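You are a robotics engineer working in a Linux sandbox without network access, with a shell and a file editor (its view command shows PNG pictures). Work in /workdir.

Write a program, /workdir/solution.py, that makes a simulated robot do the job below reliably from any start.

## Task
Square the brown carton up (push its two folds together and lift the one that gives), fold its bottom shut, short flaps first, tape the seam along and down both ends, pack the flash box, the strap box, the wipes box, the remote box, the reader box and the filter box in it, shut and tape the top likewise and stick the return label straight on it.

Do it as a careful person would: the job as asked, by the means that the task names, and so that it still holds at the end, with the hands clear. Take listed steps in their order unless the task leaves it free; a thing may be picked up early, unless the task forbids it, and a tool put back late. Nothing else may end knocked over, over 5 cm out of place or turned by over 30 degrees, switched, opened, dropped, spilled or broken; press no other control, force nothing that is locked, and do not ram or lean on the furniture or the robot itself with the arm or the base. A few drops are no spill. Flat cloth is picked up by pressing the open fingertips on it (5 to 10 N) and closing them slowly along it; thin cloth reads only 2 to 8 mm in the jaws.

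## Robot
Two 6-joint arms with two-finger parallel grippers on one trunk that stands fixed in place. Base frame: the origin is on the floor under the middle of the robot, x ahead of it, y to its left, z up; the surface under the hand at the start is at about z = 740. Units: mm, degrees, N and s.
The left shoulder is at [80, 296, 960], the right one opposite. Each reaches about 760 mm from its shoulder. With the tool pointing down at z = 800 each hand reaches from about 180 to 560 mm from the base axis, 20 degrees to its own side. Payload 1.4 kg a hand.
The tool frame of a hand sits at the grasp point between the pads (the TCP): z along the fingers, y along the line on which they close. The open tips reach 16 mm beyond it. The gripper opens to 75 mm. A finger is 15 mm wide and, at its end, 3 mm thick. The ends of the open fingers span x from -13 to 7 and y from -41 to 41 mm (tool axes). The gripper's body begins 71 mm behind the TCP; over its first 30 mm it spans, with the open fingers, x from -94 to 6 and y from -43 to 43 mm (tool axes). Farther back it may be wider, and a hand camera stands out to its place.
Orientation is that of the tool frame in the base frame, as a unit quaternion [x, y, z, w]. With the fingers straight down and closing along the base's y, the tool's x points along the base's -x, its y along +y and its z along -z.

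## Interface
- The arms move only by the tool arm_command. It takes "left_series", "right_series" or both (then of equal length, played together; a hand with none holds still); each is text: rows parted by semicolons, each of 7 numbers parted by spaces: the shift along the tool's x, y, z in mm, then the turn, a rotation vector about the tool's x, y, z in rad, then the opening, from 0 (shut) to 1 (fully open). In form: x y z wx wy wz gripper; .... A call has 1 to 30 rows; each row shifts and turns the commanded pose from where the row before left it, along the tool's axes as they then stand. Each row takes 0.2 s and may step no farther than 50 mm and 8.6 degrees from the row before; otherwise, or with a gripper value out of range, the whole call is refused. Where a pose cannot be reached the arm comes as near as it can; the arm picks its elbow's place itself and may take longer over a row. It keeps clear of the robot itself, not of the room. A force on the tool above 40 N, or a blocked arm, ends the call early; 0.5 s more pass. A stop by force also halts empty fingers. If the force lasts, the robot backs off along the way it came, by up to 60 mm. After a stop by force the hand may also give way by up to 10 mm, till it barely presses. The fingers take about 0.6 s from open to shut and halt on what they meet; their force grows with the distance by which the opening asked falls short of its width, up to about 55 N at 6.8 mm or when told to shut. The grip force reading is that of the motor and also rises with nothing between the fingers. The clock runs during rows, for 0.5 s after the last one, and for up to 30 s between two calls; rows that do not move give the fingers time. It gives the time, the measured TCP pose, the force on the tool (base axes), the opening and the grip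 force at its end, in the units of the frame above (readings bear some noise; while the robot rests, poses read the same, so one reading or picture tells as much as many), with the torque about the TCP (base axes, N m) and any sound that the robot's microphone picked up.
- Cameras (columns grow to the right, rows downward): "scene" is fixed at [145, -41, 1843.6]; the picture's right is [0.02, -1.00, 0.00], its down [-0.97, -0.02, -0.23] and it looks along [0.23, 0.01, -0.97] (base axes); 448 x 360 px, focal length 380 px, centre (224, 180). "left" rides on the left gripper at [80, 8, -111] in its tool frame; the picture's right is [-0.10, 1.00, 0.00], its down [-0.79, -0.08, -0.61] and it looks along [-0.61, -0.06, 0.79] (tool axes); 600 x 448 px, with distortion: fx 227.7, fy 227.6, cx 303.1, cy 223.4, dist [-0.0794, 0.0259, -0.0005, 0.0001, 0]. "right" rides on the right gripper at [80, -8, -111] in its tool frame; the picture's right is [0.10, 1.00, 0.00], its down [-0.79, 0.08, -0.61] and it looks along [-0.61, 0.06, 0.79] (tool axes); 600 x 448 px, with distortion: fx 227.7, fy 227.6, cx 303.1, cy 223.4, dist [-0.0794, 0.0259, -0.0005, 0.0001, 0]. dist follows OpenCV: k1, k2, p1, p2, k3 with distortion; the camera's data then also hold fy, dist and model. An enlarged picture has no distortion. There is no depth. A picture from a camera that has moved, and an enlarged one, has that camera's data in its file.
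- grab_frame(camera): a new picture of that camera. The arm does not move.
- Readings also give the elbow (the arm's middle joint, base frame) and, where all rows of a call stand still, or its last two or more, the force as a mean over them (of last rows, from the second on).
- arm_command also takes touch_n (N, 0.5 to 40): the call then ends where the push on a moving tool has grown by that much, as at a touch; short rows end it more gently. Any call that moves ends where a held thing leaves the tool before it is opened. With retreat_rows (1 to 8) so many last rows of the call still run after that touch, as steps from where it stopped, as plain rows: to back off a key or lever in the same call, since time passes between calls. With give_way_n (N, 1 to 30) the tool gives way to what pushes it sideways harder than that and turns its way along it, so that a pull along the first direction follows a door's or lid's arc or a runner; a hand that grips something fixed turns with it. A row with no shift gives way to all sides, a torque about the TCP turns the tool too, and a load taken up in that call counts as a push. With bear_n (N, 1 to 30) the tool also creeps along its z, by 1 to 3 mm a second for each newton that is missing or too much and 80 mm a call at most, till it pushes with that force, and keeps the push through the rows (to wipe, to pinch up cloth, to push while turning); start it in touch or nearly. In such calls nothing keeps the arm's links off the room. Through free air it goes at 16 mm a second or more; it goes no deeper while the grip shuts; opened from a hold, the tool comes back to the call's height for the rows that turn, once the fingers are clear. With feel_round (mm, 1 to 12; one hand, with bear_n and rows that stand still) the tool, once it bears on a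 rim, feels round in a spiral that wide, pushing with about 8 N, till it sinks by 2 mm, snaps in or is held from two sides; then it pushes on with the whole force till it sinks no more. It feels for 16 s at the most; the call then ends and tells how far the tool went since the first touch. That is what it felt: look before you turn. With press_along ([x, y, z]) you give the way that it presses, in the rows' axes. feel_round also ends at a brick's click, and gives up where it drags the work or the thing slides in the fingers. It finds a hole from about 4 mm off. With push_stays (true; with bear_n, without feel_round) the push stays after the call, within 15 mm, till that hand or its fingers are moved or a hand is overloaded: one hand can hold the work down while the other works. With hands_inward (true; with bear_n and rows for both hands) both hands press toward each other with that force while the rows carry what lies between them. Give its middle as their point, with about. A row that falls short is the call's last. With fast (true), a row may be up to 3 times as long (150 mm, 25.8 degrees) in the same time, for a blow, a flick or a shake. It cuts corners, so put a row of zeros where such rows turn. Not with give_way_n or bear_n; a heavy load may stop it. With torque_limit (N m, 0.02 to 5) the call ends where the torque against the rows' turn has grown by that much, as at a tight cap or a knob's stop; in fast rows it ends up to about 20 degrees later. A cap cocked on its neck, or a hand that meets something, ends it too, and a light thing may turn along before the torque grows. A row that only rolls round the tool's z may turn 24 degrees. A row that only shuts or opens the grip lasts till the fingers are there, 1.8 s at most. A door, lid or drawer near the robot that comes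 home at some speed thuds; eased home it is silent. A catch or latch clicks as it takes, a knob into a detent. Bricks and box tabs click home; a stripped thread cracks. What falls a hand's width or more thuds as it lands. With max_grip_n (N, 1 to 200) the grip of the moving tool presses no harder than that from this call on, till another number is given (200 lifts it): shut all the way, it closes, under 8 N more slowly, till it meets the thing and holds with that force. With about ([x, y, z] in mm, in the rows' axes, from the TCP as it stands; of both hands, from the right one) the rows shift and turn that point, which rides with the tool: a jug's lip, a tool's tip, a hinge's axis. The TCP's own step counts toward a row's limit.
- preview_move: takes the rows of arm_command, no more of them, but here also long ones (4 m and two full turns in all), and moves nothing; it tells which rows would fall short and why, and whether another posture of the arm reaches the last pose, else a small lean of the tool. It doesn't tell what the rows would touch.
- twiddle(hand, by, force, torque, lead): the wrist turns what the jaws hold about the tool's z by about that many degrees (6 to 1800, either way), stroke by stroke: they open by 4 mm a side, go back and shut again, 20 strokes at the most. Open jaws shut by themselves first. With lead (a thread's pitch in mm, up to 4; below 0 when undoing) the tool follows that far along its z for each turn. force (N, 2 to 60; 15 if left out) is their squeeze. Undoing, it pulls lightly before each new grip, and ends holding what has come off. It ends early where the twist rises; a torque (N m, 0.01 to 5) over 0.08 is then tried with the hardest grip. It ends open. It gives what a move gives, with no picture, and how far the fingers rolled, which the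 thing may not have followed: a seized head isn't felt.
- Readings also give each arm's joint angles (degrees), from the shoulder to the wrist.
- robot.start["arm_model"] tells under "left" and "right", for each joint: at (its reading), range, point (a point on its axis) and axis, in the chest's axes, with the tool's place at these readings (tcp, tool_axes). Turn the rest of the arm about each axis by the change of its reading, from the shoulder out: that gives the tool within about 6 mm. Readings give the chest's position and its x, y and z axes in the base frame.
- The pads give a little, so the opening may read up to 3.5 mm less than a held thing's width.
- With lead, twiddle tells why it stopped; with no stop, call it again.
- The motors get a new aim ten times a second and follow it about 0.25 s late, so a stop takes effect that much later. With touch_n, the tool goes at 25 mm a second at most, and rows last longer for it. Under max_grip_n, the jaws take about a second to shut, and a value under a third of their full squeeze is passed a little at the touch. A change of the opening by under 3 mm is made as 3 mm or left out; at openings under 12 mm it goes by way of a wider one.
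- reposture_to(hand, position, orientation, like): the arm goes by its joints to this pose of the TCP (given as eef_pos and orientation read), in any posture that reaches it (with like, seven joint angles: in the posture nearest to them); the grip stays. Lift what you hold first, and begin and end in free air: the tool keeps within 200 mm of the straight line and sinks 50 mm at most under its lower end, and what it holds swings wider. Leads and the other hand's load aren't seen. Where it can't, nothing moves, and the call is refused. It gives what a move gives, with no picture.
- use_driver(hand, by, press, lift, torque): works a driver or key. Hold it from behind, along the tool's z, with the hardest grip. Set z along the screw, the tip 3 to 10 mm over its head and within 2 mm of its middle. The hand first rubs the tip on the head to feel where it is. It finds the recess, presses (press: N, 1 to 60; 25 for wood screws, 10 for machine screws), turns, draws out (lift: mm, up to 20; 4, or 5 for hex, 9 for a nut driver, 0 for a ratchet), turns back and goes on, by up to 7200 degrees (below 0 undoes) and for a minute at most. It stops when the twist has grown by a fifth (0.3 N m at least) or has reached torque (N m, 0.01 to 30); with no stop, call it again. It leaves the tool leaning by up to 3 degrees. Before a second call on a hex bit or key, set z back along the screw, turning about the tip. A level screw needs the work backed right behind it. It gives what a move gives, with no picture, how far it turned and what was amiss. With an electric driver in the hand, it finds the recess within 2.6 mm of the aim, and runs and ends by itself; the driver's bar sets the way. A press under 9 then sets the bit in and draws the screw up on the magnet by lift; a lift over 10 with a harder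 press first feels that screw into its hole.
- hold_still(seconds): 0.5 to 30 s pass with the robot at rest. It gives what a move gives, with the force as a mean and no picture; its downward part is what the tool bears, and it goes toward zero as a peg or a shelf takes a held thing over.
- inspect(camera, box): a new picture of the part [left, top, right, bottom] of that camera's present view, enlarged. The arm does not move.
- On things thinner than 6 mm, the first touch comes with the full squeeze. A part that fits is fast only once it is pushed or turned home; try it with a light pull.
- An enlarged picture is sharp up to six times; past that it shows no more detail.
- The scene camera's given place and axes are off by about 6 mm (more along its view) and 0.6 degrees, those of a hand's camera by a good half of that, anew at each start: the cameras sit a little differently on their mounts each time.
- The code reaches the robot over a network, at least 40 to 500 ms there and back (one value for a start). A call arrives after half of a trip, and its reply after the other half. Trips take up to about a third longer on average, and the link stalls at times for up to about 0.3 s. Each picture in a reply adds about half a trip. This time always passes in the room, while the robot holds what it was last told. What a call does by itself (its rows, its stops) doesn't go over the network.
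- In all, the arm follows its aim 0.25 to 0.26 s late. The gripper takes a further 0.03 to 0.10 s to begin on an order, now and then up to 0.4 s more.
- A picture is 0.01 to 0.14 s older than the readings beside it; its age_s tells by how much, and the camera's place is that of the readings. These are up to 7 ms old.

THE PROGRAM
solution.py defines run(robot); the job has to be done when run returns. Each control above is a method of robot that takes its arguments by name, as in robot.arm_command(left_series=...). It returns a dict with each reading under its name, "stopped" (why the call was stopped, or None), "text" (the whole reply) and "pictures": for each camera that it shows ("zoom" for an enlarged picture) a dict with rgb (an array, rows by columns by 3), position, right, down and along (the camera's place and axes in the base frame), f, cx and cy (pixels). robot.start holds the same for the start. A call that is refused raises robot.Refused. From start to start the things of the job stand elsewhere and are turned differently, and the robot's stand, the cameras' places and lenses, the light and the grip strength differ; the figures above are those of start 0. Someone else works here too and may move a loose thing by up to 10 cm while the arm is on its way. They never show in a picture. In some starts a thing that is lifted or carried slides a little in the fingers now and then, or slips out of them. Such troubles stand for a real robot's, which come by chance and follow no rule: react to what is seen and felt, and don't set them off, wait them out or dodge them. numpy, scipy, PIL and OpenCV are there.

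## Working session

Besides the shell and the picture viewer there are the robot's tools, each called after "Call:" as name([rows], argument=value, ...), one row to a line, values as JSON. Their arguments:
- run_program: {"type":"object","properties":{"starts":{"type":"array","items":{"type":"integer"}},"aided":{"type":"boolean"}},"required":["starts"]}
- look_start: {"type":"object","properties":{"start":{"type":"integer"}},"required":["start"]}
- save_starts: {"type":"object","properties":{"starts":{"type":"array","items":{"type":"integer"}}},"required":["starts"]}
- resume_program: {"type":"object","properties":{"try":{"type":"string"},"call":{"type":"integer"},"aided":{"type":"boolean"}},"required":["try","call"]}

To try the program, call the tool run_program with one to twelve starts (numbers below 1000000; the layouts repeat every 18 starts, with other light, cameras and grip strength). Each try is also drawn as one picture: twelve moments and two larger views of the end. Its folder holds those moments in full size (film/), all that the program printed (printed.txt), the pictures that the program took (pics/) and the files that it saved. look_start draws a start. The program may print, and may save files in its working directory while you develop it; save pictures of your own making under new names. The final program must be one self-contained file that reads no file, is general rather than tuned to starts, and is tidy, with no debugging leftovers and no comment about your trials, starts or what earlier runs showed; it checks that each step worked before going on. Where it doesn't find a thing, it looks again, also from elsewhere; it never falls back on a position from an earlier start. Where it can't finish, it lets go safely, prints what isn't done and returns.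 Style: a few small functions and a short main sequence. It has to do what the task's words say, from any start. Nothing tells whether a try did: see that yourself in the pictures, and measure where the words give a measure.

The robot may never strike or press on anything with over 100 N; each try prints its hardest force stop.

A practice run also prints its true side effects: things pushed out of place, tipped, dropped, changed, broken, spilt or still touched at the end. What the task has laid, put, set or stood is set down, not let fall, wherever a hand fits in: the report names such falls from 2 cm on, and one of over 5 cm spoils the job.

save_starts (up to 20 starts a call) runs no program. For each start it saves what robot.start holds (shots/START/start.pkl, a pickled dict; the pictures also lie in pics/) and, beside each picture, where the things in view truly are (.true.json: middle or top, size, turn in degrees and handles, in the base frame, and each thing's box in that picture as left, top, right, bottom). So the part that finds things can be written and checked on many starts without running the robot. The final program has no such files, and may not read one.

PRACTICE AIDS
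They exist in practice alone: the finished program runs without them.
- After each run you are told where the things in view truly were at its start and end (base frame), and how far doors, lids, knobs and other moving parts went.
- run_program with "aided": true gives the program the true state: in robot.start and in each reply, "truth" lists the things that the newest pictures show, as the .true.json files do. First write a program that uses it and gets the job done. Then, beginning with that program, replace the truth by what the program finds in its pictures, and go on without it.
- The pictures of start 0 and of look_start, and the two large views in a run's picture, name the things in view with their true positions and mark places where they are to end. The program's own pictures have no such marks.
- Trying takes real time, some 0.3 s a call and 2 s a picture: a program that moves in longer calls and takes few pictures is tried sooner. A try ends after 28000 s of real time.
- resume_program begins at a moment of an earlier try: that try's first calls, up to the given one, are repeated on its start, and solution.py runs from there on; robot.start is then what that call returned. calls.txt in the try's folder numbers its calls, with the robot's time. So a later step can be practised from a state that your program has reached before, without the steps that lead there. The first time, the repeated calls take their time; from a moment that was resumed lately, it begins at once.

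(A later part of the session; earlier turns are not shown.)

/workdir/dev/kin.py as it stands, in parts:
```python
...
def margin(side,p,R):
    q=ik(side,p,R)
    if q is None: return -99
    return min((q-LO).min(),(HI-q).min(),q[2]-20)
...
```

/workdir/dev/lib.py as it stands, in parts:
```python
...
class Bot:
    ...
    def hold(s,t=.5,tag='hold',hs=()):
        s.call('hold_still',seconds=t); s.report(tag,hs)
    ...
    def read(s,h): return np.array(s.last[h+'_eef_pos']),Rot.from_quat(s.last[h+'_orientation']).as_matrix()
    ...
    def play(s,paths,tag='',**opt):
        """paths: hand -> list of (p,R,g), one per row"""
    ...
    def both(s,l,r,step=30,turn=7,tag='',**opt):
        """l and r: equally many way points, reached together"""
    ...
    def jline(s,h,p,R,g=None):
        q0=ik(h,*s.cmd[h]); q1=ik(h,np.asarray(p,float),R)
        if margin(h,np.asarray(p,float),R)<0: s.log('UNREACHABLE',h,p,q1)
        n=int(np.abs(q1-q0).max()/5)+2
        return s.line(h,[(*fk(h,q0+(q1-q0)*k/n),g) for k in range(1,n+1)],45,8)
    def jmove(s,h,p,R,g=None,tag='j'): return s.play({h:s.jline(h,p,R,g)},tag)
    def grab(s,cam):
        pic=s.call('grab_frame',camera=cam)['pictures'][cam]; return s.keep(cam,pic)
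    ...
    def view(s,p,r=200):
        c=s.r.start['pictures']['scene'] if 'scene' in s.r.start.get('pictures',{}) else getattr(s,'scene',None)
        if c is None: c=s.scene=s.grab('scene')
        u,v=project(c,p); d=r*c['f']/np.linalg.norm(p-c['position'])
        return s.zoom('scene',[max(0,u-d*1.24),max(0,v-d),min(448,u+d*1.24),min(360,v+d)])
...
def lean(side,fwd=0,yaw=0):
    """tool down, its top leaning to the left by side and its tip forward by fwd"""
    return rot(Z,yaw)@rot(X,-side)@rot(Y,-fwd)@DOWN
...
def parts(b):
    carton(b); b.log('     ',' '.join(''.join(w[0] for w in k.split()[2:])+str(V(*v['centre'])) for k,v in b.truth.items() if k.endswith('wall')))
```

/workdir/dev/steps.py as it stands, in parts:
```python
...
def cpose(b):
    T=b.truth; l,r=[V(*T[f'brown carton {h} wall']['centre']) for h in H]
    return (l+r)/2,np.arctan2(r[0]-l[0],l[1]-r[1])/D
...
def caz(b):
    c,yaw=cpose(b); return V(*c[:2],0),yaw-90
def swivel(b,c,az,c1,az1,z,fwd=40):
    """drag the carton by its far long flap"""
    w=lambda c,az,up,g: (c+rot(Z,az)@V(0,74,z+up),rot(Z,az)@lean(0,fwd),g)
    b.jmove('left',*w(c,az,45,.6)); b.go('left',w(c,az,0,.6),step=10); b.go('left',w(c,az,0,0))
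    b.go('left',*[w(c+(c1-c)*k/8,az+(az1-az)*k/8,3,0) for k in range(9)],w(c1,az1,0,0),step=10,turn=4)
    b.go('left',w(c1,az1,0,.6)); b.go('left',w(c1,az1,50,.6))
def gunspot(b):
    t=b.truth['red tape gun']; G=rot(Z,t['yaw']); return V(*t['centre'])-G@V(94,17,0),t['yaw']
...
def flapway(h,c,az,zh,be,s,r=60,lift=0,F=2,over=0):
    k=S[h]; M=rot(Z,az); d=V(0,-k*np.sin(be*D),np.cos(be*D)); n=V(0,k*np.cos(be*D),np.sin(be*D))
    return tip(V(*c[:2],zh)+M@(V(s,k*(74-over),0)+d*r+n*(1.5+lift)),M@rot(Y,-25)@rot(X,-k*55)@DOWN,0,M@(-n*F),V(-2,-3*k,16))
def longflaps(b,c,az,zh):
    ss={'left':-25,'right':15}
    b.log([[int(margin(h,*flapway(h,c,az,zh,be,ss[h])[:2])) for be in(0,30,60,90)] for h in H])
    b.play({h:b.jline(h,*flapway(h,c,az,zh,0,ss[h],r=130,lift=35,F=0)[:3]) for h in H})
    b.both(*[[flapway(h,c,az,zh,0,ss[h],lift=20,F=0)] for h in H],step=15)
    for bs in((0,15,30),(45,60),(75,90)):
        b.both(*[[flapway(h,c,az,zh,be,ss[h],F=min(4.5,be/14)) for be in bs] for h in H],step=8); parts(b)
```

```bash
cd /workdir/dev; cat > t.py <<'E'
from steps import *
for h,k in(('left',1),('right',-1)):
  for fwd in(-50,-30,0,20,40,55,70):
    r=''
    for c,az in((V(412,-5,0),-90),(V(430,10,0),-55),(V(450,20,0),-22),(V(490,60,0),-22)):
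      r+=' |'+''.join('%4d'%margin(h,c+rot(Z,az)@V(0,74*k,z),rot(Z,az)@lean(0,fwd)) for z in(900,978,1020))
    print(h[0],'%3d'%fwd,r)
E
python3 t.py
```

```text
l -50  | -99 -99 -99 | -99 -99 -99 | -99 -99 -99 | -99 -99 -99
l -30  | -99 -99 -99 | -99 -99 -99 | -99 -99 -99 | -99 -99 -99
l   0  | -99 -99 -99 | -99 -99 -99 | -99 -99 -99 | -99 -99 -99
l  20  |   4 -99 -99 |  30   8 -99 |  38  20   6 |  35  15 -99
l  40  |  38  19 -99 |  65  48  38 |  70  56  47 |  71  55  45
l  55  |  39  39  31 |  62  62  62 |  52  62  70 |  57  67  72
l  70  |  26  26  26 |  50  55  55 |  38  46  52 |  43  50  56
r -50  |  -9  -9  -9 |  16   2  -7 | -99 -99 -99 | -99 -99 -99
r -30  |  -7  -7  -7 |  22   6  -3 | -99 -99 -99 | -99 -99 -99
r   0  | -14 -14 -14 |  21   4  -7 |  11 -15 -99 | -99 -99 -99
r  20  | -21 -21 -34 |  16  -1 -13 |  30  12   0 |  18 -99 -99
r  40  | -31 -99 -99 |   6 -11 -25 |  47  30  20 |  39  21   8
r  55  | -99 -99 -99 |  -6 -24 -99 |  37  37  35 |  37  37  29
r  70  | -99 -99 -99 | -27 -45 -99 |  22  22  22 |  23  23  23
```

```bash
cd /workdir/dev; cat > exp.py <<'E'
from steps import *
def run(robot):
    b=Bot(robot)
    gun(b); parts(b); b.mem['park']=gunspot(b)
    c,az=caz(b); swivel(b,c,az,V(455,20,0),-22,980,55); 
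    b.jmove('left',*fk('left',V(-20,0,110,60,90,0)),0); parts(b); c,az=caz(b); b.log(c,az); b.mem['c']=(c,az); b.hold()
    longflaps(b,c,az,915.5); b.hold(); b.view(c+Z*900,200)
E
```

```text
(no output)
```

Call:
resume_program(try="055_start0", call=82, aided=true)

```text
start 0: the program crashed; ended at 134 s after 2 calls; force stops 0; side effects: none; picture: runs/056_start0/film.png
truly, at the start (base frame, mm): brown carton middle [400.0, 5.0, 742.0], turned -90.0 degrees; flash box middle [530.0, 314.0, 764.0], turned -90.0 degrees; brown carton inside top [355.0, 5.0, 818.0], turned -90.0 degrees; strap box middle [530.0, 224.0, 760.0], turned -90.0 degrees; wipes box middle [325.0, 314.0, 758.0], turned -90.0 degrees; remote box middle [317.0, 224.0, 757.0], turned -90.0 degrees; reader box middle [420.0, 224.0, 755.0], turned -90.0 degrees; filter box middle [425.0, 314.0, 754.0], turned -90.0 degrees; return label middle [474.0, -510.0, 815.0], turned -90.0 degrees; brown carton front bottom flap middle [311.0, 5.0, 742.0], turned to 0.0 degrees (shut 90.0, open 0.0); brown carton left bottom flap middle [315.0, 40.0, 748.0], turned to 0.0 degrees (shut 90.0, open 0.0); brown carton back bottom flap middle [311.0, -145.0, 751.0], turned to 0.0 degrees (shut 90.0, open 0.0); brown carton left wall middle [400.0, 40.0, 748.0], turned to 2.0 degrees (shut 90.0, open 0.0); brown carton back wall middle [400.0, -145.0, 751.0], turned to 178.0 degrees (shut 90.0, open 0.0); loan tray middle [425.0, 270.0, 746.0], turned -90.0 degrees; brown carton front top flap middle [489.0, 5.0, 742.0], turned to 0.0 degrees (shut 90.0, open 0.0)
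truly, at the end (base frame, mm): brown carton middle [335.0, -4.0, 866.0], turned -89.0 degrees; flash box middle [530.0, 314.0, 764.0], turned -90.0 degrees; brown carton inside top [412.0, -3.0, 911.0], turned -89.0 degrees; strap box middle [530.0, 224.0, 760.0], turned -90.0 degrees; wipes box middle [325.0, 314.0, 758.0], turned -90.0 degrees; remote box middle [317.0, 224.0, 757.0], turned -90.0 degrees; reader box middle [420.0, 224.0, 755.0], turned -90.0 degrees; filter box middle [425.0, 314.0, 754.0], turned -90.0 degrees; return label middle [474.0, -510.0, 815.0], turned -90.0 degrees; brown carton right bottom flap middle [415.0, -79.0, 920.0], turned to 79.6 degrees (shut 90.0, open 0.0); brown carton right wall middle [414.0, -117.0, 866.0], turned to 88.3 degrees (shut 90.0, open 0.0); brown carton front bottom flap middle [335.0, -4.0, 955.0], turned to 0.4 degrees (shut 90.0, open 0.0); brown carton right top flap middle [414.0, -117.0, 782.0], turned to -0.0 degrees (shut 90.0, open 0.0); red tape gun middle [308.0, -326.0, 769.0], turned 80.0 degrees; brown carton front top flap middle [335.0, -4.0, 778.0], turned to 0.3 degrees (shut 90.0, open 0.0); brown carton back bottom flap middle [489.0, -6.0, 955.0], turned to 0.0 degrees (shut 90.0, open 0.0)
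truly, parts that move: brown carton front bottom flap turns from 90 (shut) to 0 (open) degrees: 0 at the start, 0 to 0.4 on the way, 0.4 at the end; brown carton left bottom flap turns from 90 (shut) to 0 (open) degrees: 0 at the start, 0 to 80.2 on the way, 80.1 at the end; brown carton back bottom flap turns from 90 (shut) to 0 (open) degrees: 0 at the start, 0 to 0 on the way, 0 at the end; brown carton left wall turns from 90 (shut) to 0 (open) degrees: 2 at the start, 2 to 88.7 on the way, 88.7 at the end; brown carton back wall turns from 90 (shut) to 0 (open) degrees: 178 at the start, 91.3 to 178 on the way, 91.3 at the end; brown carton front top flap turns from 90 (shut) to 0 (open) degrees: 0 at the start, 0 to 0.3 on the way, 0.3 at the end; brown carton right bottom flap turns from 90 (shut) to 0 (open) degrees: 79.6 at the start, 79.6 to 79.6 on the way, 79.6 at the end; brown carton right wall turns from 90 (shut) to 0 (open) degrees: 88.7 at the start, 88.3 to 88.7 on the way, 88.3 at the end
Traceback (most recent call last):
  File "solution.py", line 3, in run
    def run(robot): exp.run(robot)
                    ~~~~~~~^^^^^^^
  File "/workdir/dev/exp.py", line 5, in run
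    c,az=caz(b); swivel(b,c,az,V(455,20,0),-22,980,55);
         ~~~^^^
  File "/workdir/dev/steps.py", line 76, in caz
    c,yaw=cpose(b); return V(*c[:2],0),yaw-90
          ~~~~~^^^
  File "/workdir/dev/steps.py", line 71, in cpose
    T=b.truth; l,r=[V(*T[f'brown carton {h} wall']['centre']) for h in H]
                       ~^^^^^^^^^^^^^^^^^^^^^^^^^^
KeyError: 'brown carton left wall'
```

```bash
cd /workdir; W=230 tools/l 60; tools/fe
```

```text
/workdir/runs/056_start0
resumed from /workdir/runs/055_start0/state.pk 82
 GUN [308.0, -326.0, 769.0] 80.0 0 [[309.0, -421.0, 769.0]] | mine [-144.5 50.5 0.] [-238.5 33.5 0.] roller [0. 0. 0.] al -0 []
 CARTON [335.0, -4.0, 866.0] -89.0 90 bbf=0 fbf=0 ftf=0 rbf=80 rtf=-0 rw=88
 rw[414. -117. 866.]
```

View /workdir/pics/m.png

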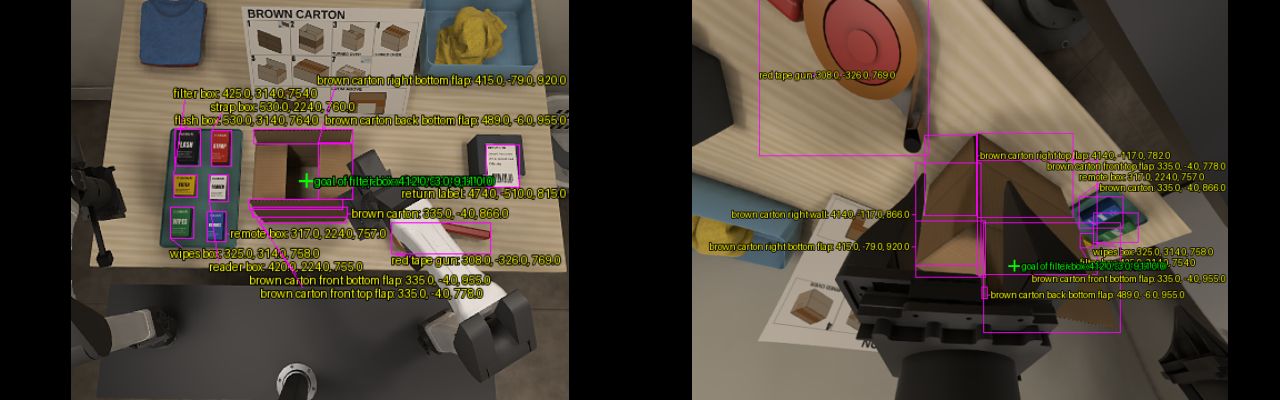

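```bash
cd /workdir/dev; cat >> steps.py <<'E'
def caz(b):
    t=b.truth['brown carton inside']; return V(*t['top'][:2],0),(t['yaw']+135)%180-135
E
cat > ../solution.py <<'E'
import sys, traceback; sys.path.insert(0,'/workdir/dev')
import exp
def run(robot):
    try: exp.run(robot)
    except Exception: open('log.txt','a').write(traceback.format_exc()[-700:])
E
cat > exp.py <<'E'
from steps import *
def run(robot):
    b=Bot(robot)
    gun(b); b.mem['park']=gunspot(b); b.jmove('right',*fk('right',V(-20,0,110,60,90,0)),0); parts(b)
    c,az=caz(b); swivel(b,c,az,V(455,20,0),-22,980,55); 
    b.jmove('left',*fk('left',V(-20,0,110,60,90,0)),0); parts(b); c,az=caz(b); b.log(c,az); b.mem['c']=(c,az); b.hold()
    longflaps(b,c,az,915.5); b.hold(); b.view(c+Z*900,200)
E
```

```text
(no output)
```

Call:
resume_program(try="055_start0", call=82, aided=true)

```text
start 0: the program ran to its end; ended at 159 s after 12 calls; force stops 0; side effects: none; picture: runs/057_start0/film.png
truly, at the start (base frame, mm): brown carton middle [400.0, 5.0, 742.0], turned -90.0 degrees; flash box middle [530.0, 314.0, 764.0], turned -90.0 degrees; brown carton inside top [355.0, 5.0, 818.0], turned -90.0 degrees; strap box middle [530.0, 224.0, 760.0], turned -90.0 degrees; wipes box middle [325.0, 314.0, 758.0], turned -90.0 degrees; remote box middle [317.0, 224.0, 757.0], turned -90.0 degrees; reader box middle [420.0, 224.0, 755.0], turned -90.0 degrees; filter box middle [425.0, 314.0, 754.0], turned -90.0 degrees; return label middle [474.0, -510.0, 815.0], turned -90.0 degrees; brown carton front bottom flap middle [311.0, 5.0, 742.0], turned to 0.0 degrees (shut 90.0, open 0.0); brown carton left bottom flap middle [315.0, 40.0, 748.0], turned to 0.0 degrees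 (shut 90.0, open 0.0); brown carton back bottom flap middle [311.0, -145.0, 751.0], turned to 0.0 degrees (shut 90.0, open 0.0); brown carton left wall middle [400.0, 40.0, 748.0], turned to 2.0 degrees (shut 90.0, open 0.0); brown carton back wall middle [400.0, -145.0, 751.0], turned to 178.0 degrees (shut 90.0, open 0.0); loan tray middle [425.0, 270.0, 746.0], turned -90.0 degrees; brown carton front top flap middle [489.0, 5.0, 742.0], turned to 0.0 degrees (shut 90.0, open 0.0)
truly, at the end (base frame, mm): brown carton middle [419.0, -55.0, 866.0], turned -23.0 degrees; flash box middle [530.0, 314.0, 764.0], turned -90.0 degrees; brown carton inside top [448.0, 16.0, 911.0], turned -23.0 degrees; strap box middle [530.0, 224.0, 760.0], turned -90.0 degrees; wipes box middle [325.0, 314.0, 758.0], turned -90.0 degrees; remote box middle [317.0, 224.0, 757.0], turned -90.0 degrees; reader box middle [420.0, 224.0, 755.0], turned -90.0 degrees; filter box middle [425.0, 314.0, 754.0], turned -90.0 degrees; return label middle [474.0, -510.0, 815.0], turned -90.0 degrees; red tape gun middle [308.0, -326.0, 769.0], turned 80.0 degrees; loan tray middle [425.0, 270.0, 746.0], turned -90.0 degrees; label feeder middle [500.0, -510.0, 777.0], turned -90.0 degrees; brown carton left wall middle [348.0, 58.0, 866.0], turned to 87.5 degrees (shut 90.0, open 0.0); brown carton back bottom flap middle [483.0, 84.0, 955.0], turned to 0.7 degrees (shut 90.0, open 0.0); brown carton left bottom flap middle [382.0, 42.0, 920.0], turned to 79.9 degrees (shut 90.0, open 0.0); brown carton front bottom flap middle [419.0, -54.0, 955.0], turned to 0.4 degrees (shut 90.0, open 0.0)
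truly, parts that move: brown carton front bottom flap turns from 90 (shut) to 0 (open) degrees: 0 at the start, 0 to 0.4 on the way, 0.4 at the end; brown carton left bottom flap turns from 90 (shut) to 0 (open) degrees: 0 at the start, 0 to 80.1 on the way, 79.9 at the end; brown carton back bottom flap turns from 90 (shut) to 0 (open) degrees: 0 at the start, 0 to 0.7 on the way, 0.7 at the end; brown carton left wall turns from 90 (shut) to 0 (open) degrees: 2 at the start, 2 to 88.3 on the way, 87.5 at the end; brown carton back wall turns from 90 (shut) to 0 (open) degrees: 178 at the start, 91.7 to 178 on the way, 92.5 at the end; brown carton front top flap turns from 90 (shut) to 0 (open) degrees: 0 at the start, 0 to 0.3 on the way, 0.3 at the end; brown carton right bottom flap turns from 90 (shut) to 0 (open) degrees: 79.6 at the start, 79.5 to 79.6 on the way, 79.5 at the end; brown carton right wall turns from 90 (shut) to 0 (open) degrees: 88.3 at the start, 87.5 to 88.3 on the way, 87.5 at the end
```

```bash
cd /workdir; W=230 tools/l 60; tools/pm.py -k scenez -s 1.5
```

```text
/workdir/runs/057_start0
resumed from /workdir/runs/055_start0/state.pk 82
 GUN [308.0, -326.0, 769.0] 80.0 0 [[309.0, -421.0, 769.0]] | mine [-144.5 50.5 0.] [-238.5 33.5 0.] roller [0. 0. 0.] al -0 []
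#84 t=137.1 j r tip[320.1 -392.7 934.6] e[2.5 1. -1.3] r[-0.1 0.1 0.2] F[-0.9 0.6 -0.7] w0.0 q[-21 0 112 58 89 4] 
 CARTON [335.0, -4.0, 866.0] -89.0 90 lbf=80 lw=88 rbf=80 rw=88
 rw[414. -117. 866.] lw[410. 107. 866.]
#86 t=143.0 j l tip[484.9 -16.6 1015.5] e[-1.4 0.2 -1.3] r[0.3 -0. 0.4] F[-3.1 -0.1 0.1] w44.9 q[24 36 58 54 42 -46] 
#87 t=144.7 l tip[486.2 -17.4 971.1] e[-0.2 -0.7 -0.6] r[0.4 0.1 0.3] F[0.2 0.2 -0.3] w44.9 q[25 36 69 44 42 -46] 
#88 t=145.8 l tip[485.8 -17.5 970.7] e[-0.5 -0.7 -1.1] r[0.4 -0.1 0.2] F[-0.6 -0.4 0.5] w2.7 q[25 36 69 44 42 -47] 
#89 t=151.8 l tip[498.1 83.3 972.3] e[1.5 0.4 0.6] r[0.7 0.2 -0.6] F[-0.2 -0.1 3.5] w2.7 q[28 9 110 6 95 6] 
#90 t=153.1 l tip[497.9 83.3 971.6] e[1.2 0.4 -0.2] r[0.7 -0.1 -0.6] F[-0.1 -1. 0.4] w44.5 q[28 9 111 6 95 6] 
#91 t=154.2 l tip[496.4 82.8 1017.7] e[-0.2 -0.1 -4.] r[0.6 0.2 -0.4] F[0.4 -0.4 -1.4] w44.5 q[28 7 102 16 95 6] 
#92 t=157.1 j l tip[317.8 394.6 934.2] e[0.2 0.6 -1.7] r[0.6 0. 0.] F[-0.1 0.1 -1.] w0.0 q[-19 0 112 59 90 4] 
 CARTON [419.0, -55.0, 866.0] -23.0 90 bbf=1 fbf=0 lbf=80 lw=88
 lw[348. 58. 866.]
[448. 16. 0.] -23.0
[[13, 23, 30, 30], [51, 55, 55, 54]]
UNREACHABLE left [469.7 143. 1050.7] None
Traceback (most recent call last):
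 File "solution.py", line 4, in run
 try: exp.run(robot)
 ~~~~~~~^^^^^^^
 File "/workdir/dev/exp.py", line 7, in run
 longflaps(b,c,az,915.5); b.hold(); b.view(c+Z*900,200)
 ~~~~~~~~~^^^^^^^^^^^^^^
 File "/workdir/dev/steps.py", line 100, in longflaps
 b.play({h:b.jline(h,*flapway(h,c,az,zh,0,ss[h],r=130,lift=35,F=0)[:3]) for h in H})
 ~~~~~~~^^^^^^^^^^^^^^^^^^^^^^^^^^^^^^^^^^^^^^^^^^^^^^^^^^^^^
 File "/workdir/dev/lib.py", line 133, in jline
 n=int(np.abs(q1-q0).max()/5)+2
 ~~^~~
TypeError: unsupported operand type(s) for -: 'NoneType' and 'float'Traceback (most recent call last):
  File "/workdir/tools/pm.py", line 24, in <module>
    W=max(i.width for i in ims)
ValueError: max() iterable argument is empty
```

View /workdir/pics/m.png

```text
The path /workdir/pics/m.png does not exist. Please provide a valid path.
```

```bash
cd /workdir/dev; sed -i 's/M@rot(Y,-25)@rot(X,-k\*55)@DOWN/M@rot(Z,30 if k>0 else -5)@rot(X,-k*55)@DOWN/' steps.py; sed -i 's/r=130,lift=35/r=100,lift=35/' steps.py
cat > exp.py <<'E'
from steps import *
def run(robot):
    b=Bot(robot)
    parts(b); c,az=caz(b); b.log(c,az); b.mem['c']=(c,az); b.hold()
    longflaps(b,c,az,915.5); b.hold(); b.view(c+Z*900,200)
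E
python3 -c "
from steps import *
print([[int(margin(h,*flapway(h,V(448,16,0),-23,915,be,s,r=r,lift=l)[:2])) for be,r,l in((0,100,35),(0,60,0),(45,60,0),(90,60,0))] for h,s in(('left',-25),('right',15))])"
```

```text
[[23, 35, 37, 38], [47, 50, 54, 53]]
```

Call:
resume_program(try="057_start0", call=92, aided=true)

```text
start 0: the program ran to its end; ended at 171 s after 13 calls; force stops 0; side effects: rt carton is still touched; rt carton back is still touched; rt carton back bottom is still touched; rt carton front bottom is still touched; picture: runs/058_start0/film.png
truly, at the start (base frame, mm): brown carton middle [400.0, 5.0, 742.0], turned -90.0 degrees; flash box middle [530.0, 314.0, 764.0], turned -90.0 degrees; brown carton inside top [355.0, 5.0, 818.0], turned -90.0 degrees; strap box middle [530.0, 224.0, 760.0], turned -90.0 degrees; wipes box middle [325.0, 314.0, 758.0], turned -90.0 degrees; remote box middle [317.0, 224.0, 757.0], turned -90.0 degrees; reader box middle [420.0, 224.0, 755.0], turned -90.0 degrees; filter box middle [425.0, 314.0, 754.0], turned -90.0 degrees; return label middle [474.0, -510.0, 815.0], turned -90.0 degrees; brown carton front bottom flap middle [311.0, 5.0, 742.0], turned to 0.0 degrees (shut 90.0, open 0.0); brown carton left bottom flap middle [315.0, 40.0, 748.0], turned to 0.0 degrees (shut 90.0, open 0.0); brown carton back bottom flap middle [311.0, -145.0, 751.0], turned to 0.0 degrees (shut 90.0, open 0.0); brown carton left wall middle [400.0, 40.0, 748.0], turned to 2.0 degrees (shut 90.0, open 0.0); brown carton back wall middle [400.0, -145.0, 751.0], turned to 178.0 degrees (shut 90.0, open 0.0); loan tray middle [425.0, 270.0, 746.0], turned -90.0 degrees; brown carton front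 top flap middle [489.0, 5.0, 742.0], turned to 0.0 degrees (shut 90.0, open 0.0)
truly, at the end (base frame, mm): brown carton middle [487.0, -71.0, 866.0], turned 11.0 degrees; flash box middle [530.0, 314.0, 764.0], turned -90.0 degrees; brown carton inside top [473.0, 5.0, 911.0], turned 11.0 degrees; strap box middle [530.0, 224.0, 760.0], turned -90.0 degrees; wipes box middle [325.0, 314.0, 758.0], turned -90.0 degrees; remote box middle [317.0, 224.0, 757.0], turned -90.0 degrees; reader box middle [420.0, 224.0, 755.0], turned -90.0 degrees; filter box middle [425.0, 314.0, 754.0], turned -90.0 degrees; return label middle [474.0, -510.0, 815.0], turned -90.0 degrees; brown carton back bottom flap middle [453.0, 78.0, 955.0], turned to 2.3 degrees (shut 90.0, open 0.0); brown carton front bottom flap middle [487.0, -69.0, 955.0], turned to 2.4 degrees (shut 90.0, open 0.0); brown carton back wall middle [453.0, 79.0, 866.0], turned to 87.9 degrees (shut 90.0, open 0.0); brown carton right bottom flap middle [543.0, 17.0, 920.0], turned to 79.4 degrees (shut 90.0, open 0.0); brown carton left bottom flap middle [397.0, -8.0, 920.0], turned to 80.1 degrees (shut 90.0, open 0.0); brown carton right wall middle [580.0, 25.0, 866.0], turned to 92.1 degrees (shut 90.0, open 0.0); brown carton back top flap middle [453.0, 76.0, 778.0], turned to 4.0 degrees (shut 90.0, open 0.0)
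truly, parts that move: brown carton front bottom flap turns from 90 (shut) to 0 (open) degrees: 0 at the start, 0 to 14.4 on the way, 2.4 at the end; brown carton left bottom flap turns from 90 (shut) to 0 (open) degrees: 0 at the start, 0 to 80.2 on the way, 80.1 at the end; brown carton back bottom flap turns from 90 (shut) to 0 (open) degrees: 0 at the start, 0 to 14.1 on the way, 2.3 at the end; brown carton left wall turns from 90 (shut) to 0 (open) degrees: 2 at the start, 2 to 89.6 on the way, 89.6 at the end; brown carton back wall turns from 90 (shut) to 0 (open) degrees: 178 at the start, 87.9 to 178 on the way, 87.9 at the end; brown carton front top flap turns from 90 (shut) to 0 (open) degrees: 0 at the start, -0.4 to 0.3 on the way, 0.3 at the end; brown carton right bottom flap turns from 90 (shut) to 0 (open) degrees: 79.6 at the start, 79.4 to 79.9 on the way, 79.4 at the end; brown carton right wall turns from 90 (shut) to 0 (open) degrees: 88.3 at the start, 87.5 to 92.1 on the way, 92.1 at the end
```

```bash
cd /workdir; W=230 tools/l 60; tools/pm.py -k scenez -s 1.5
```

```text
/workdir/runs/058_start0
resumed from /workdir/runs/057_start0/state.pk 92
 CARTON [419.0, -55.0, 866.0] -23.0 90 bbf=1 fbf=0 lbf=80 lw=88
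 lw[348. 58. 866.]
[448. 16. 0.] -23.0
[[35, 36, 38, 38], [50, 53, 54, 53]]
#95 t=161.8 l tip[468.7 128.2 1011.6] e[0.5 -0.3 -0.8] r[0.4 -0.3 0.1] F[1.8 0. 0.3] w0.0 q[3 32 71 63 36 20] 
#95 t=161.8 r tip[421.1 -92.4 1011.] e[2.9 0. -1.4] r[-0.2 0.1 -0.1] F[0.9 -0.5 1.] w0.0 q[8 3 114 22 48 57] 
#96 t=163.1 l tip[462.2 114.6 969.6] e[0.1 0.1 -2.9] r[0. 0.1 -0.] F[0.6 0.8 -0.3] w0.0 q[4 31 82 51 36 23] 
#96 t=163.1 r tip[426.3 -78.5 973.8] e[2.2 0.1 1.3] r[0.1 -0.2 0.] F[0.6 0. -0.2] w0.0 q[11 7 119 11 50 59] 
#97 t=165.3 l tip[457.2 88.9 956.9] e[13.6 19.8 -7.7] r[3. -2. 2.9] F[2.5 8.9 3.3] w0.0 q[9 26 91 38 42 32] 
#97 t=165.3 r tip[452.4 -53.1 956.] e[8.2 -19.8 -8.6] r[-2.6 0.8 -3.5] F[-2.7 -9.8 2.2] w0.0 q[15 13 115 8 57 64] 
 CARTON [434.0, -60.0, 866.0] -11.0 90 bbf=14 bw=90 fbf=14 lbf=80 lw=90 rbf=80 rw=90
 bw[465. 91. 866.] lw[340. 37. 866.] rw[559. -6. 866.]
#99 t=167.1 l tip[462. 92.7 924.6] e[26.2 43. -17.7] r[7.9 -3.2 6.7] F[1.5 16.2 3.2] w0.0 q[10 26 97 30 48 35] 
#99 t=167.1 r tip[476.2 -63.2 919.7] e[22.4 -48.6 -22.4] r[-8.4 0.9 -9.] F[-1.7 -16.3 6.4] w0.0 q[16 17 114 6 65 65] 
 CARTON None None None bbf=6 btf=1 bw=92 fbf=3 ftf=-0 lbf=80 rbf=80 rw=88
 bw[454. 90. 866.] rw[563. 11. 866.]
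#101 t=169.1 l tip[459.7 82.6 917.4] e[27.4 41.6 4.3] r[4.9 -2.9 6.6] F[0.6 17.7 12.2] w0.0 q[10 27 100 24 46 38] 
#101 t=169.1 r tip[514.4 -65. 917.7] e[55.3 -58.1 3.8] r[-6.8 -6.3 -12.6] F[0.9 -18. 9.4] w0.0 q[15 21 114 -6 67 66] 
 CARTON [487.0, -71.0, 866.0] 11.0 90 bbf=2 btf=4 bw=88 fbf=2 lbf=80 rbf=79 rw=92
 bw[453. 79. 866.] rw[580. 25. 866.]
/workdir/runs/058_start0 (672, 540) 1
```

View /workdir/pics/m.png

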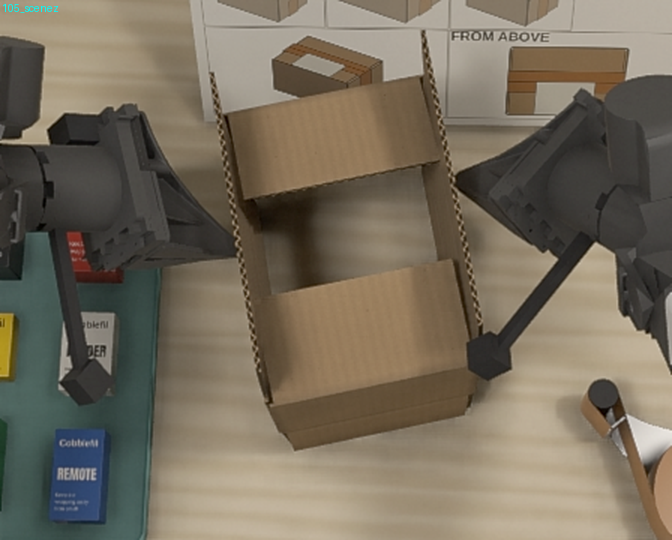

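```bash
cd /workdir/dev; cat >> steps.py <<'E'
def longflaps(b,c,az,zh):
    sw=lambda h,be: -15-S[h]*np.interp(be,(55,80),(0,18))
    b.play({h:b.jline(h,*flapway(h,c,az,zh,0,-15,r=100,lift=35,F=0)[:3]) for h in H})
    b.both(*[[flapway(h,c,az,zh,0,-15,r=66,lift=l,F=0) for l in(20,2)] for h in H],step=10)
    for bs in((0,8,15),(22,30),(45,60),(75,90)):
        b.both(*[[flapway(h,c,az,zh,be,sw(h,be),r=63,F=5.5) for be in bs] for h in H],step=8); parts(b)
E
```

```text
(no output)
```

Call:
resume_program(try="057_start0", call=92, aided=true)

```text
start 0: the program ran to its end; ended at 174 s after 15 calls; force stops 0; side effects: rt carton is still touched; rt carton back is still touched; rt carton back bottom is still touched; picture: runs/059_start0/film.png
truly, at the start (base frame, mm): brown carton middle [400.0, 5.0, 742.0], turned -90.0 degrees; flash box middle [530.0, 314.0, 764.0], turned -90.0 degrees; brown carton inside top [355.0, 5.0, 818.0], turned -90.0 degrees; strap box middle [530.0, 224.0, 760.0], turned -90.0 degrees; wipes box middle [325.0, 314.0, 758.0], turned -90.0 degrees; remote box middle [317.0, 224.0, 757.0], turned -90.0 degrees; reader box middle [420.0, 224.0, 755.0], turned -90.0 degrees; filter box middle [425.0, 314.0, 754.0], turned -90.0 degrees; return label middle [474.0, -510.0, 815.0], turned -90.0 degrees; brown carton front bottom flap middle [311.0, 5.0, 742.0], turned to 0.0 degrees (shut 90.0, open 0.0); brown carton left bottom flap middle [315.0, 40.0, 748.0], turned to 0.0 degrees (shut 90.0, open 0.0); brown carton back bottom flap middle [311.0, -145.0, 751.0], turned to 0.0 degrees (shut 90.0, open 0.0); brown carton left wall middle [400.0, 40.0, 748.0], turned to 2.0 degrees (shut 90.0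, open 0.0); brown carton back wall middle [400.0, -145.0, 751.0], turned to 178.0 degrees (shut 90.0, open 0.0); loan tray middle [425.0, 270.0, 746.0], turned -90.0 degrees; brown carton front top flap middle [489.0, 5.0, 742.0], turned to 0.0 degrees (shut 90.0, open 0.0)
truly, at the end (base frame, mm): brown carton middle [408.0, -42.0, 866.0], turned -31.0 degrees; flash box middle [530.0, 314.0, 764.0], turned -90.0 degrees; brown carton inside top [448.0, 24.0, 911.0], turned -31.0 degrees; strap box middle [530.0, 224.0, 760.0], turned -90.0 degrees; wipes box middle [325.0, 314.0, 758.0], turned -90.0 degrees; remote box middle [317.0, 224.0, 757.0], turned -90.0 degrees; reader box middle [420.0, 224.0, 755.0], turned -90.0 degrees; filter box middle [425.0, 314.0, 754.0], turned -90.0 degrees; return label middle [474.0, -510.0, 815.0], turned -90.0 degrees; brown carton back bottom flap middle [484.0, 89.0, 955.0], turned to 4.7 degrees (shut 90.0, open 0.0); brown carton back wall middle [485.0, 91.0, 866.0], turned to 88.6 degrees (shut 90.0, open 0.0); brown carton front top flap middle [410.0, -39.0, 778.0], turned to 5.0 degrees (shut 90.0, open 0.0); brown carton front bottom flap middle [410.0, -39.0, 955.0], turned to 4.4 degrees (shut 90.0, open 0.0); brown carton right bottom flap middle [510.0, -15.0, 920.0], turned to 79.4 degrees (shut 90.0, open 0.0); brown carton left bottom flap middle [384.0, 64.0, 920.0], turned to 80.0 degrees (shut 90.0, open 0.0); brown carton left wall middle [351.0, 83.0, 866.0], turned to 91.4 degrees (shut 90.0, open 0.0)
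truly, parts that move: brown carton front bottom flap turns from 90 (shut) to 0 (open) degrees: 0 at the start, 0 to 16.5 on the way, 4.4 at the end; brown carton left bottom flap turns from 90 (shut) to 0 (open) degrees: 0 at the start, 0 to 80.4 on the way, 80 at the end; brown carton back bottom flap turns from 90 (shut) to 0 (open) degrees: 0 at the start, 0 to 16.5 on the way, 4.7 at the end; brown carton left wall turns from 90 (shut) to 0 (open) degrees: 2 at the start, 2 to 91.4 on the way, 91.4 at the end; brown carton back wall turns from 90 (shut) to 0 (open) degrees: 178 at the start, 88.6 to 178 on the way, 88.6 at the end; brown carton front top flap turns from 90 (shut) to 0 (open) degrees: 0 at the start, -3.9 to 5 on the way, 5 at the end; brown carton left top flap turns from 90 (shut) to 0 (open) degrees: 0 at the start, 0 to 0 on the way, 0 at the end; brown carton right bottom flap turns from 90 (shut) to 0 (open) degrees: 79.5 at the start, 79.4 to 80.1 on the way, 79.4 at the end
```

```bash
cd /workdir; W=230 tools/l 20; tools/pm.py -k scenez -s 1.5
```

```text
/workdir/runs/059_start0
#95 t=161.9 l tip[477. 123.5 1011.6] e[-0.2 -1.1 -0.8] r[0.5 -0.4 -0.1] F[-1.5 -0.5 -0.6] w0.0 q[3 34 68 64 36 21] 
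#95 t=161.9 r tip[394.5 -80.8 1010.] e[3.9 -0.1 -2.4] r[-0.3 0.3 -0.] F[0.1 -0.3 0.4] w0.0 q[11 -2 120 20 50 60] 
#96 t=163.8 l tip[465.7 95.9 974.4] e[1.4 1.8 -4.] r[0.4 0. -0.] F[0.4 1.4 -0.7] w0.0 q[7 32 81 49 37 27] 
#96 t=163.8 r tip[402. -51.2 976.5] e[-1.3 -0.9 -1.8] r[-0.2 0.4 0.2] F[-0.6 -0.8 -0.5] w0.0 q[16 3 123 9 53 64] 
#97 t=165.6 l tip[461.9 82.4 970.8] e[4.6 5.1 -2.8] r[0.7 -0.5 0.4] F[3.5 6.5 2.9] w0.0 q[9 30 84 44 38 30] 
#97 t=165.6 r tip[412. -37.5 972.9] e[1.3 -4.1 -0.8] r[0. 0.1 -0.1] F[-3.7 -7.9 1.8] w0.0 q[18 6 122 6 55 66] 
 CARTON [419.0, -59.0, 866.0] -21.0 90 bbf=15 bw=90 fbf=16 lbf=80 lw=90 rbf=80 rw=90
 bw[474. 85. 866.] lw[342. 53. 866.] rw[551. -27. 866.]
#99 t=167.2 l tip[475. 86. 958.4] e[22.3 21.9 -8.8] r[3.9 -4. 3.8] F[6.2 11.1 2.9] w0.0 q[9 28 88 37 43 33] 
#99 t=167.2 r tip[415.6 -37.4 953.4] e[-1. -17.3 -13.4] r[-2.9 2.7 -2.] F[-6.1 -11.5 3.3] w0.0 q[19 8 120 8 58 66] 
 CARTON [420.0, -53.0, 866.0] -21.0 90 bbf=16 bw=90 fbf=16 lbf=80 lw=90 rbf=80 rw=90
 bw[476. 90. 866.] lw[344. 60. 866.] rw[552. -22. 866.]
#101 t=169.4 l tip[501.8 92.2 938.] e[59.2 47.1 -6.6] r[7.9 -10.8 9.5] F[7.5 15.6 6.6] w0.0 q[10 27 94 24 51 36] 
#101 t=169.4 r tip[409.7 -28.3 918.5] e[-18.3 -28.2 -24.7] r[-5.6 7.4 -1.4] F[-8.2 -16.6 9.] w0.0 q[21 13 120 8 59 67] 
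 CARTON [417.0, -36.0, 866.0] -28.0 90 bbf=16 bw=90 fbf=4 ftf=-4 lbf=80 lw=90 rbf=80
 bw[489. 100. 866.] lw[354. 84. 866.]
#103 t=171.6 l tip[500.5 88.9 917.7] e[73.7 46.4 3.9] r[7.7 -14.3 11.3] F[8.2 11.5 9.1] w0.0 q[11 26 102 12 53 38] 
#103 t=171.6 r tip[405. -36.3 849.2] e[-38.5 -37.9 -61.2] r[-10.3 14.1 -1.8] F[-5.6 -8.9 4.] w0.0 q[21 23 119 7 61 66] 
 CARTON [409.0, -42.0, 866.0] -31.0 90 bbf=5 bw=89 fbf=4 ftf=5 lbf=80 lw=91 rbf=79
 bw[485. 92. 866.] lw[351. 83. 866.]
/workdir/runs/059_start0 (672, 540) 1
```

View /workdir/pics/m.png

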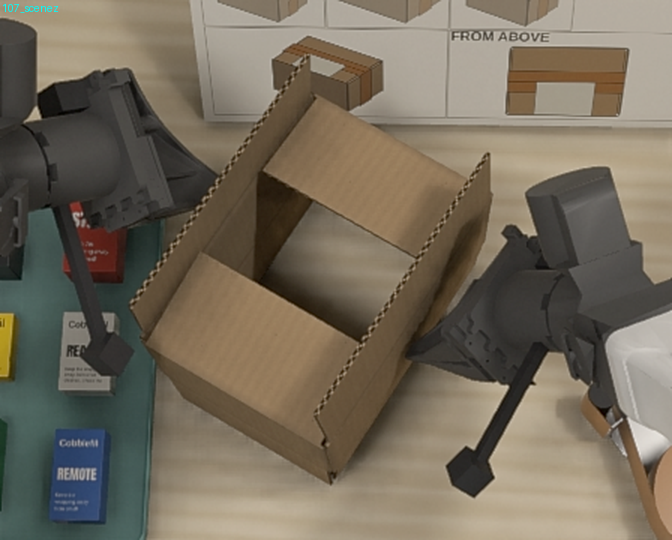

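```bash
cd /workdir/dev; cat > exp.py <<'E'
from steps import *
def run(robot):
    b=Bot(robot)
    c,yaw=cpose(b); M=rot(Z,yaw); zh=913; fwd=20
    def w(h,be,r=62,lift=0):
        s=S[h]; d=V(0,-s*np.sin(be*D),np.cos(be*D)); n=V(0,s*np.cos(be*D),np.sin(be*D))
        side=np.interp(be,(0,80,150,170),(45,30,18,8)); f=np.interp(be,(0,60,150),(fwd,8,3))
        return tip(V(*c[:2],zh)+M@(V(0,s*110,0)+d*r+n*(1.5+lift)),M@rot(Y,-f)@rot(X,-s*side)@DOWN@rot(Z,90*s),0,M@(-n*(4 if be>5 and not lift else 0)))
    def see(t):
        b.truth={}; b.grab('scene'); b.grab('left'); b.log('>>',t,b.last['t'],[(k[13:],v['now']) for k,v in b.truth.items() if 'bottom flap' in k and 'back' not in k and 'front' not in k])
    b.play({h:b.jline(h,*w(h,0,lift=30)[:3]) for h in H})
    at=0
    for be,t in((30,0),(60,0),(60,10),(90,0),(90,10),(110,0),(150,10)):
        b.both(*[[w(h,x) for x in np.linspace(at,be,6)] for h in H],step=10)
        if t: b.hold(t)
        see(f'at {be} {t}')
        at=max(0,min(be-80,60))
        b.both(*[[w(h,x,lift=8) for x in np.linspace(be,at,6)] for h in H],step=10); see('rest')
    b.hold(20); see('later')
E
```

```text
(no output)
```

Call:
resume_program(try="054_start0", call=58, aided=true)

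```text
start 0: the program ran to its end; ended at 197 s after 49 calls; force stops 0; side effects: none; picture: runs/060_start0/film.png
truly, at the start (base frame, mm): brown carton middle [400.0, 5.0, 742.0], turned -90.0 degrees; flash box middle [530.0, 314.0, 764.0], turned -90.0 degrees; brown carton inside top [355.0, 5.0, 818.0], turned -90.0 degrees; strap box middle [530.0, 224.0, 760.0], turned -90.0 degrees; wipes box middle [325.0, 314.0, 758.0], turned -90.0 degrees; remote box middle [317.0, 224.0, 757.0], turned -90.0 degrees; reader box middle [420.0, 224.0, 755.0], turned -90.0 degrees; filter box middle [425.0, 314.0, 754.0], turned -90.0 degrees; return label middle [474.0, -510.0, 815.0], turned -90.0 degrees; brown carton front bottom flap middle [311.0, 5.0, 742.0], turned to 0.0 degrees (shut 90.0, open 0.0); brown carton left bottom flap middle [315.0, 40.0, 748.0], turned to 0.0 degrees (shut 90.0, open 0.0); brown carton back bottom flap middle [311.0, -145.0, 751.0], turned to 0.0 degrees (shut 90.0, open 0.0); brown carton left wall middle [400.0, 40.0, 748.0], turned to 2.0 degrees (shut 90.0, open 0.0); brown carton back wall middle [400.0, -145.0, 751.0], turned to 178.0 degrees (shut 90.0, open 0.0); loan tray middle [425.0, 270.0, 746.0], turned -90.0 degrees; brown carton front top flap middle [489.0, 5.0, 742.0], turned to 0.0 degrees (shut 90.0, open 0.0)
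truly, at the end (base frame, mm): brown carton middle [346.0, -4.0, 866.0], turned -88.0 degrees; flash box middle [530.0, 314.0, 764.0], turned -90.0 degrees; brown carton inside top [423.0, -1.0, 911.0], turned -88.0 degrees; strap box middle [530.0, 224.0, 760.0], turned -90.0 degrees; wipes box middle [325.0, 314.0, 758.0], turned -90.0 degrees; remote box middle [317.0, 224.0, 757.0], turned -90.0 degrees; reader box middle [420.0, 224.0, 755.0], turned -90.0 degrees; return label middle [474.0, -510.0, 815.0], turned -90.0 degrees; brown carton left bottom flap middle [419.0, 71.0, 902.0], turned to 107.6 degrees (shut 90.0, open 0.0); brown carton right bottom flap middle [427.0, -80.0, 902.0], turned to 107.6 degrees (shut 90.0, open 0.0); brown carton front bottom flap middle [346.0, -4.0, 955.0], turned to 0.3 degrees (shut 90.0, open 0.0); brown carton left wall middle [419.0, 107.0, 866.0], turned to 87.3 degrees (shut 90.0, open 0.0); brown carton right wall middle [427.0, -117.0, 866.0], turned to 87.3 degrees (shut 90.0, open 0.0); brown carton back bottom flap middle [500.0, -5.0, 955.0], turned to 0.0 degrees (shut 90.0, open 0.0); brown carton back wall middle [500.0, -5.0, 866.0], turned to 92.7 degrees (shut 90.0, open 0.0); brown carton left top flap middle [419.0, 107.0, 782.0], turned to -0.0 degrees (shut 90.0, open 0.0)
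truly, parts that move: brown carton front bottom flap turns from 90 (shut) to 0 (open) degrees: 0 at the start, 0 to 0.4 on the way, 0.3 at the end; brown carton left bottom flap turns from 90 (shut) to 0 (open) degrees: 0 at the start, 0 to 161.8 on the way, 107.6 at the end; brown carton back bottom flap turns from 90 (shut) to 0 (open) degrees: 0 at the start, 0 to 0 on the way, 0 at the end; brown carton left wall turns from 90 (shut) to 0 (open) degrees: 2 at the start, 2 to 88.7 on the way, 87.3 at the end; brown carton back wall turns from 90 (shut) to 0 (open) degrees: 178 at the start, 91.3 to 178 on the way, 92.7 at the end; brown carton front top flap turns from 90 (shut) to 0 (open) degrees: 0 at the start, -0.1 to 0.3 on the way, 0.2 at the end; brown carton right bottom flap turns from 90 (shut) to 0 (open) degrees: 0 at the start, 0 to 161.7 on the way, 107.6 at the end; brown carton right wall turns from 90 (shut) to 0 (open) degrees: 85.3 at the start, 85.3 to 88.7 on the way, 87.3 at the end
```

```bash
cd /workdir; W=230 tools/l 200 | grep -v ' r tip' | sed 's/q\[.*//'
```

```text
/workdir/runs/060_start0
resumed from /workdir/runs/054_start0/state.pk 58
#59 t=91.4 l tip[410.2 138.1 971.9] e[-0.4 -0.5 -3.] r[0.4 0.2 0.1] F[1.7 -0.4 0.5] w0.0 
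#60 t=94.0 l tip[411.7 78.1 966.5] e[0.2 0.9 -1.] r[-0.1 -0.6 -0.1] F[-1. 3.3 1.6] w0.0 
>> at 30 0 94.0 [('right bottom flap', 32.8), ('left bottom flap', 34.3)]
#63 t=96.8 l tip[411.1 117.7 971.8] e[0.2 1.1 -3.] r[0.5 0.3 0.1] F[0.2 -0.1 -0.1] w0.0 
>> rest 96.8 [('right bottom flap', 14.1), ('left bottom flap', 14.7)]
#66 t=100.3 l tip[408.1 52.2 944.] e[-3.6 -1.8 -1.3] r[-0.2 0.1 -0.4] F[-2.7 1.7 2.1] w0.0 
>> at 60 0 100.3 [('right bottom flap', 63.9), ('left bottom flap', 65.8)]
#69 t=104.0 l tip[410.2 115.2 972.] e[-0.7 -1.4 -2.8] r[0.6 0.3 0.] F[0.5 -0.3 0.5] w0.0 
>> rest 104.0 [('right bottom flap', 31.5), ('left bottom flap', 32.6)]
#72 t=107.6 l tip[405.1 49.8 943.3] e[-6.3 -4. -2.1] r[-0.8 0.7 -1.] F[-1.3 1.7 3.7] w0.0 
>> at 60 10 118.2 [('right bottom flap', 65.3), ('left bottom flap', 68.2)]
#76 t=121.9 l tip[410.6 116.3 972.4] e[-0.3 -0.2 -2.5] r[0.3 0.3 0.1] F[-1.6 -0.3 -1.5] w0.0 
>> rest 121.9 [('right bottom flap', 37.3), ('left bottom flap', 39.1)]
#79 t=125.6 l tip[405.9 48. 908.8] e[-5.5 2.9 -5.6] r[0.4 1.3 -0.4] F[0.1 0.3 3.9] w0.0 
>> at 90 0 125.6 [('left bottom flap', 102.4), ('right bottom flap', 100.4)]
#82 t=129.3 l tip[411.1 105.7 972.8] e[0.1 0. -2.8] r[0.4 0.2 0.] F[1. -1.5 0.4] w0.0 
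>> rest 129.3 [('right bottom flap', 52.4), ('left bottom flap', 53.2)]
#85 t=133.2 l tip[403.8 48.9 908.8] e[-7.6 3.8 -5.5] r[0.6 1.8 -0.1] F[-1.9 0.1 2.6] w0.0 
>> at 90 10 144.0 [('left bottom flap', 102.8), ('right bottom flap', 101.6)]
#89 t=147.7 l tip[411.8 105.4 972.9] e[0.8 -0.2 -2.7] r[0.3 0.2 -0.1] F[2.5 0.4 1.3] w0.0 
>> rest 147.7 [('left bottom flap', 61.1), ('right bottom flap', 60.3)]
#92 t=152.4 l tip[406.9 54.5 888.] e[-4.6 6. -5.] r[1.1 1.2 0.] F[-0.5 -0.8 1.5] w0.0 
>> at 110 0 152.4 [('left bottom flap', 123.5), ('right bottom flap', 121.1)]
#95 t=156.2 l tip[412.7 84.6 968.2] e[1.4 0.2 -3.2] r[0.5 0.4 0.1] F[2.1 -0.3 -0.1] w0.0 
>> rest 156.2 [('left bottom flap', 68.2), ('right bottom flap', 67.0)]
#98 t=161.0 l tip[410. 83.1 856.2] e[-1.3 8. -3.7] r[1.5 0.6 0.6] F[-1.3 -1.1 0.7] w0.0 
>> at 150 10 171.7 [('left bottom flap', 161.8), ('right bottom flap', 161.7)]
#102 t=175.4 l tip[411.2 58.3 949.6] e[-0.4 0.2 -2.6] r[0.5 0.2 -0.1] F[1. -1.7 0.] w0.0 
>> rest 175.4 [('left bottom flap', 107.6), ('right bottom flap', 107.6)]
>> later 196.8 [('left bottom flap', 107.6), ('right bottom flap', 107.6)]
```

```bash
cd /workdir/dev; python3 - <<'E'
s=open('exp.py').read()
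s=s.replace("((30,0),(60,0),(60,10),(90,0),(90,10),(110,0),(150,10))","((112,0),(112,5),(112,10),(112,20),(112,30),(112,30),(112,30))").replace("at=max(0,min(be-80,60))","at=50").replace("b.hold(20); see('later')","")
open('exp.py','w').write(s)
E
```

```text
(no output)
```

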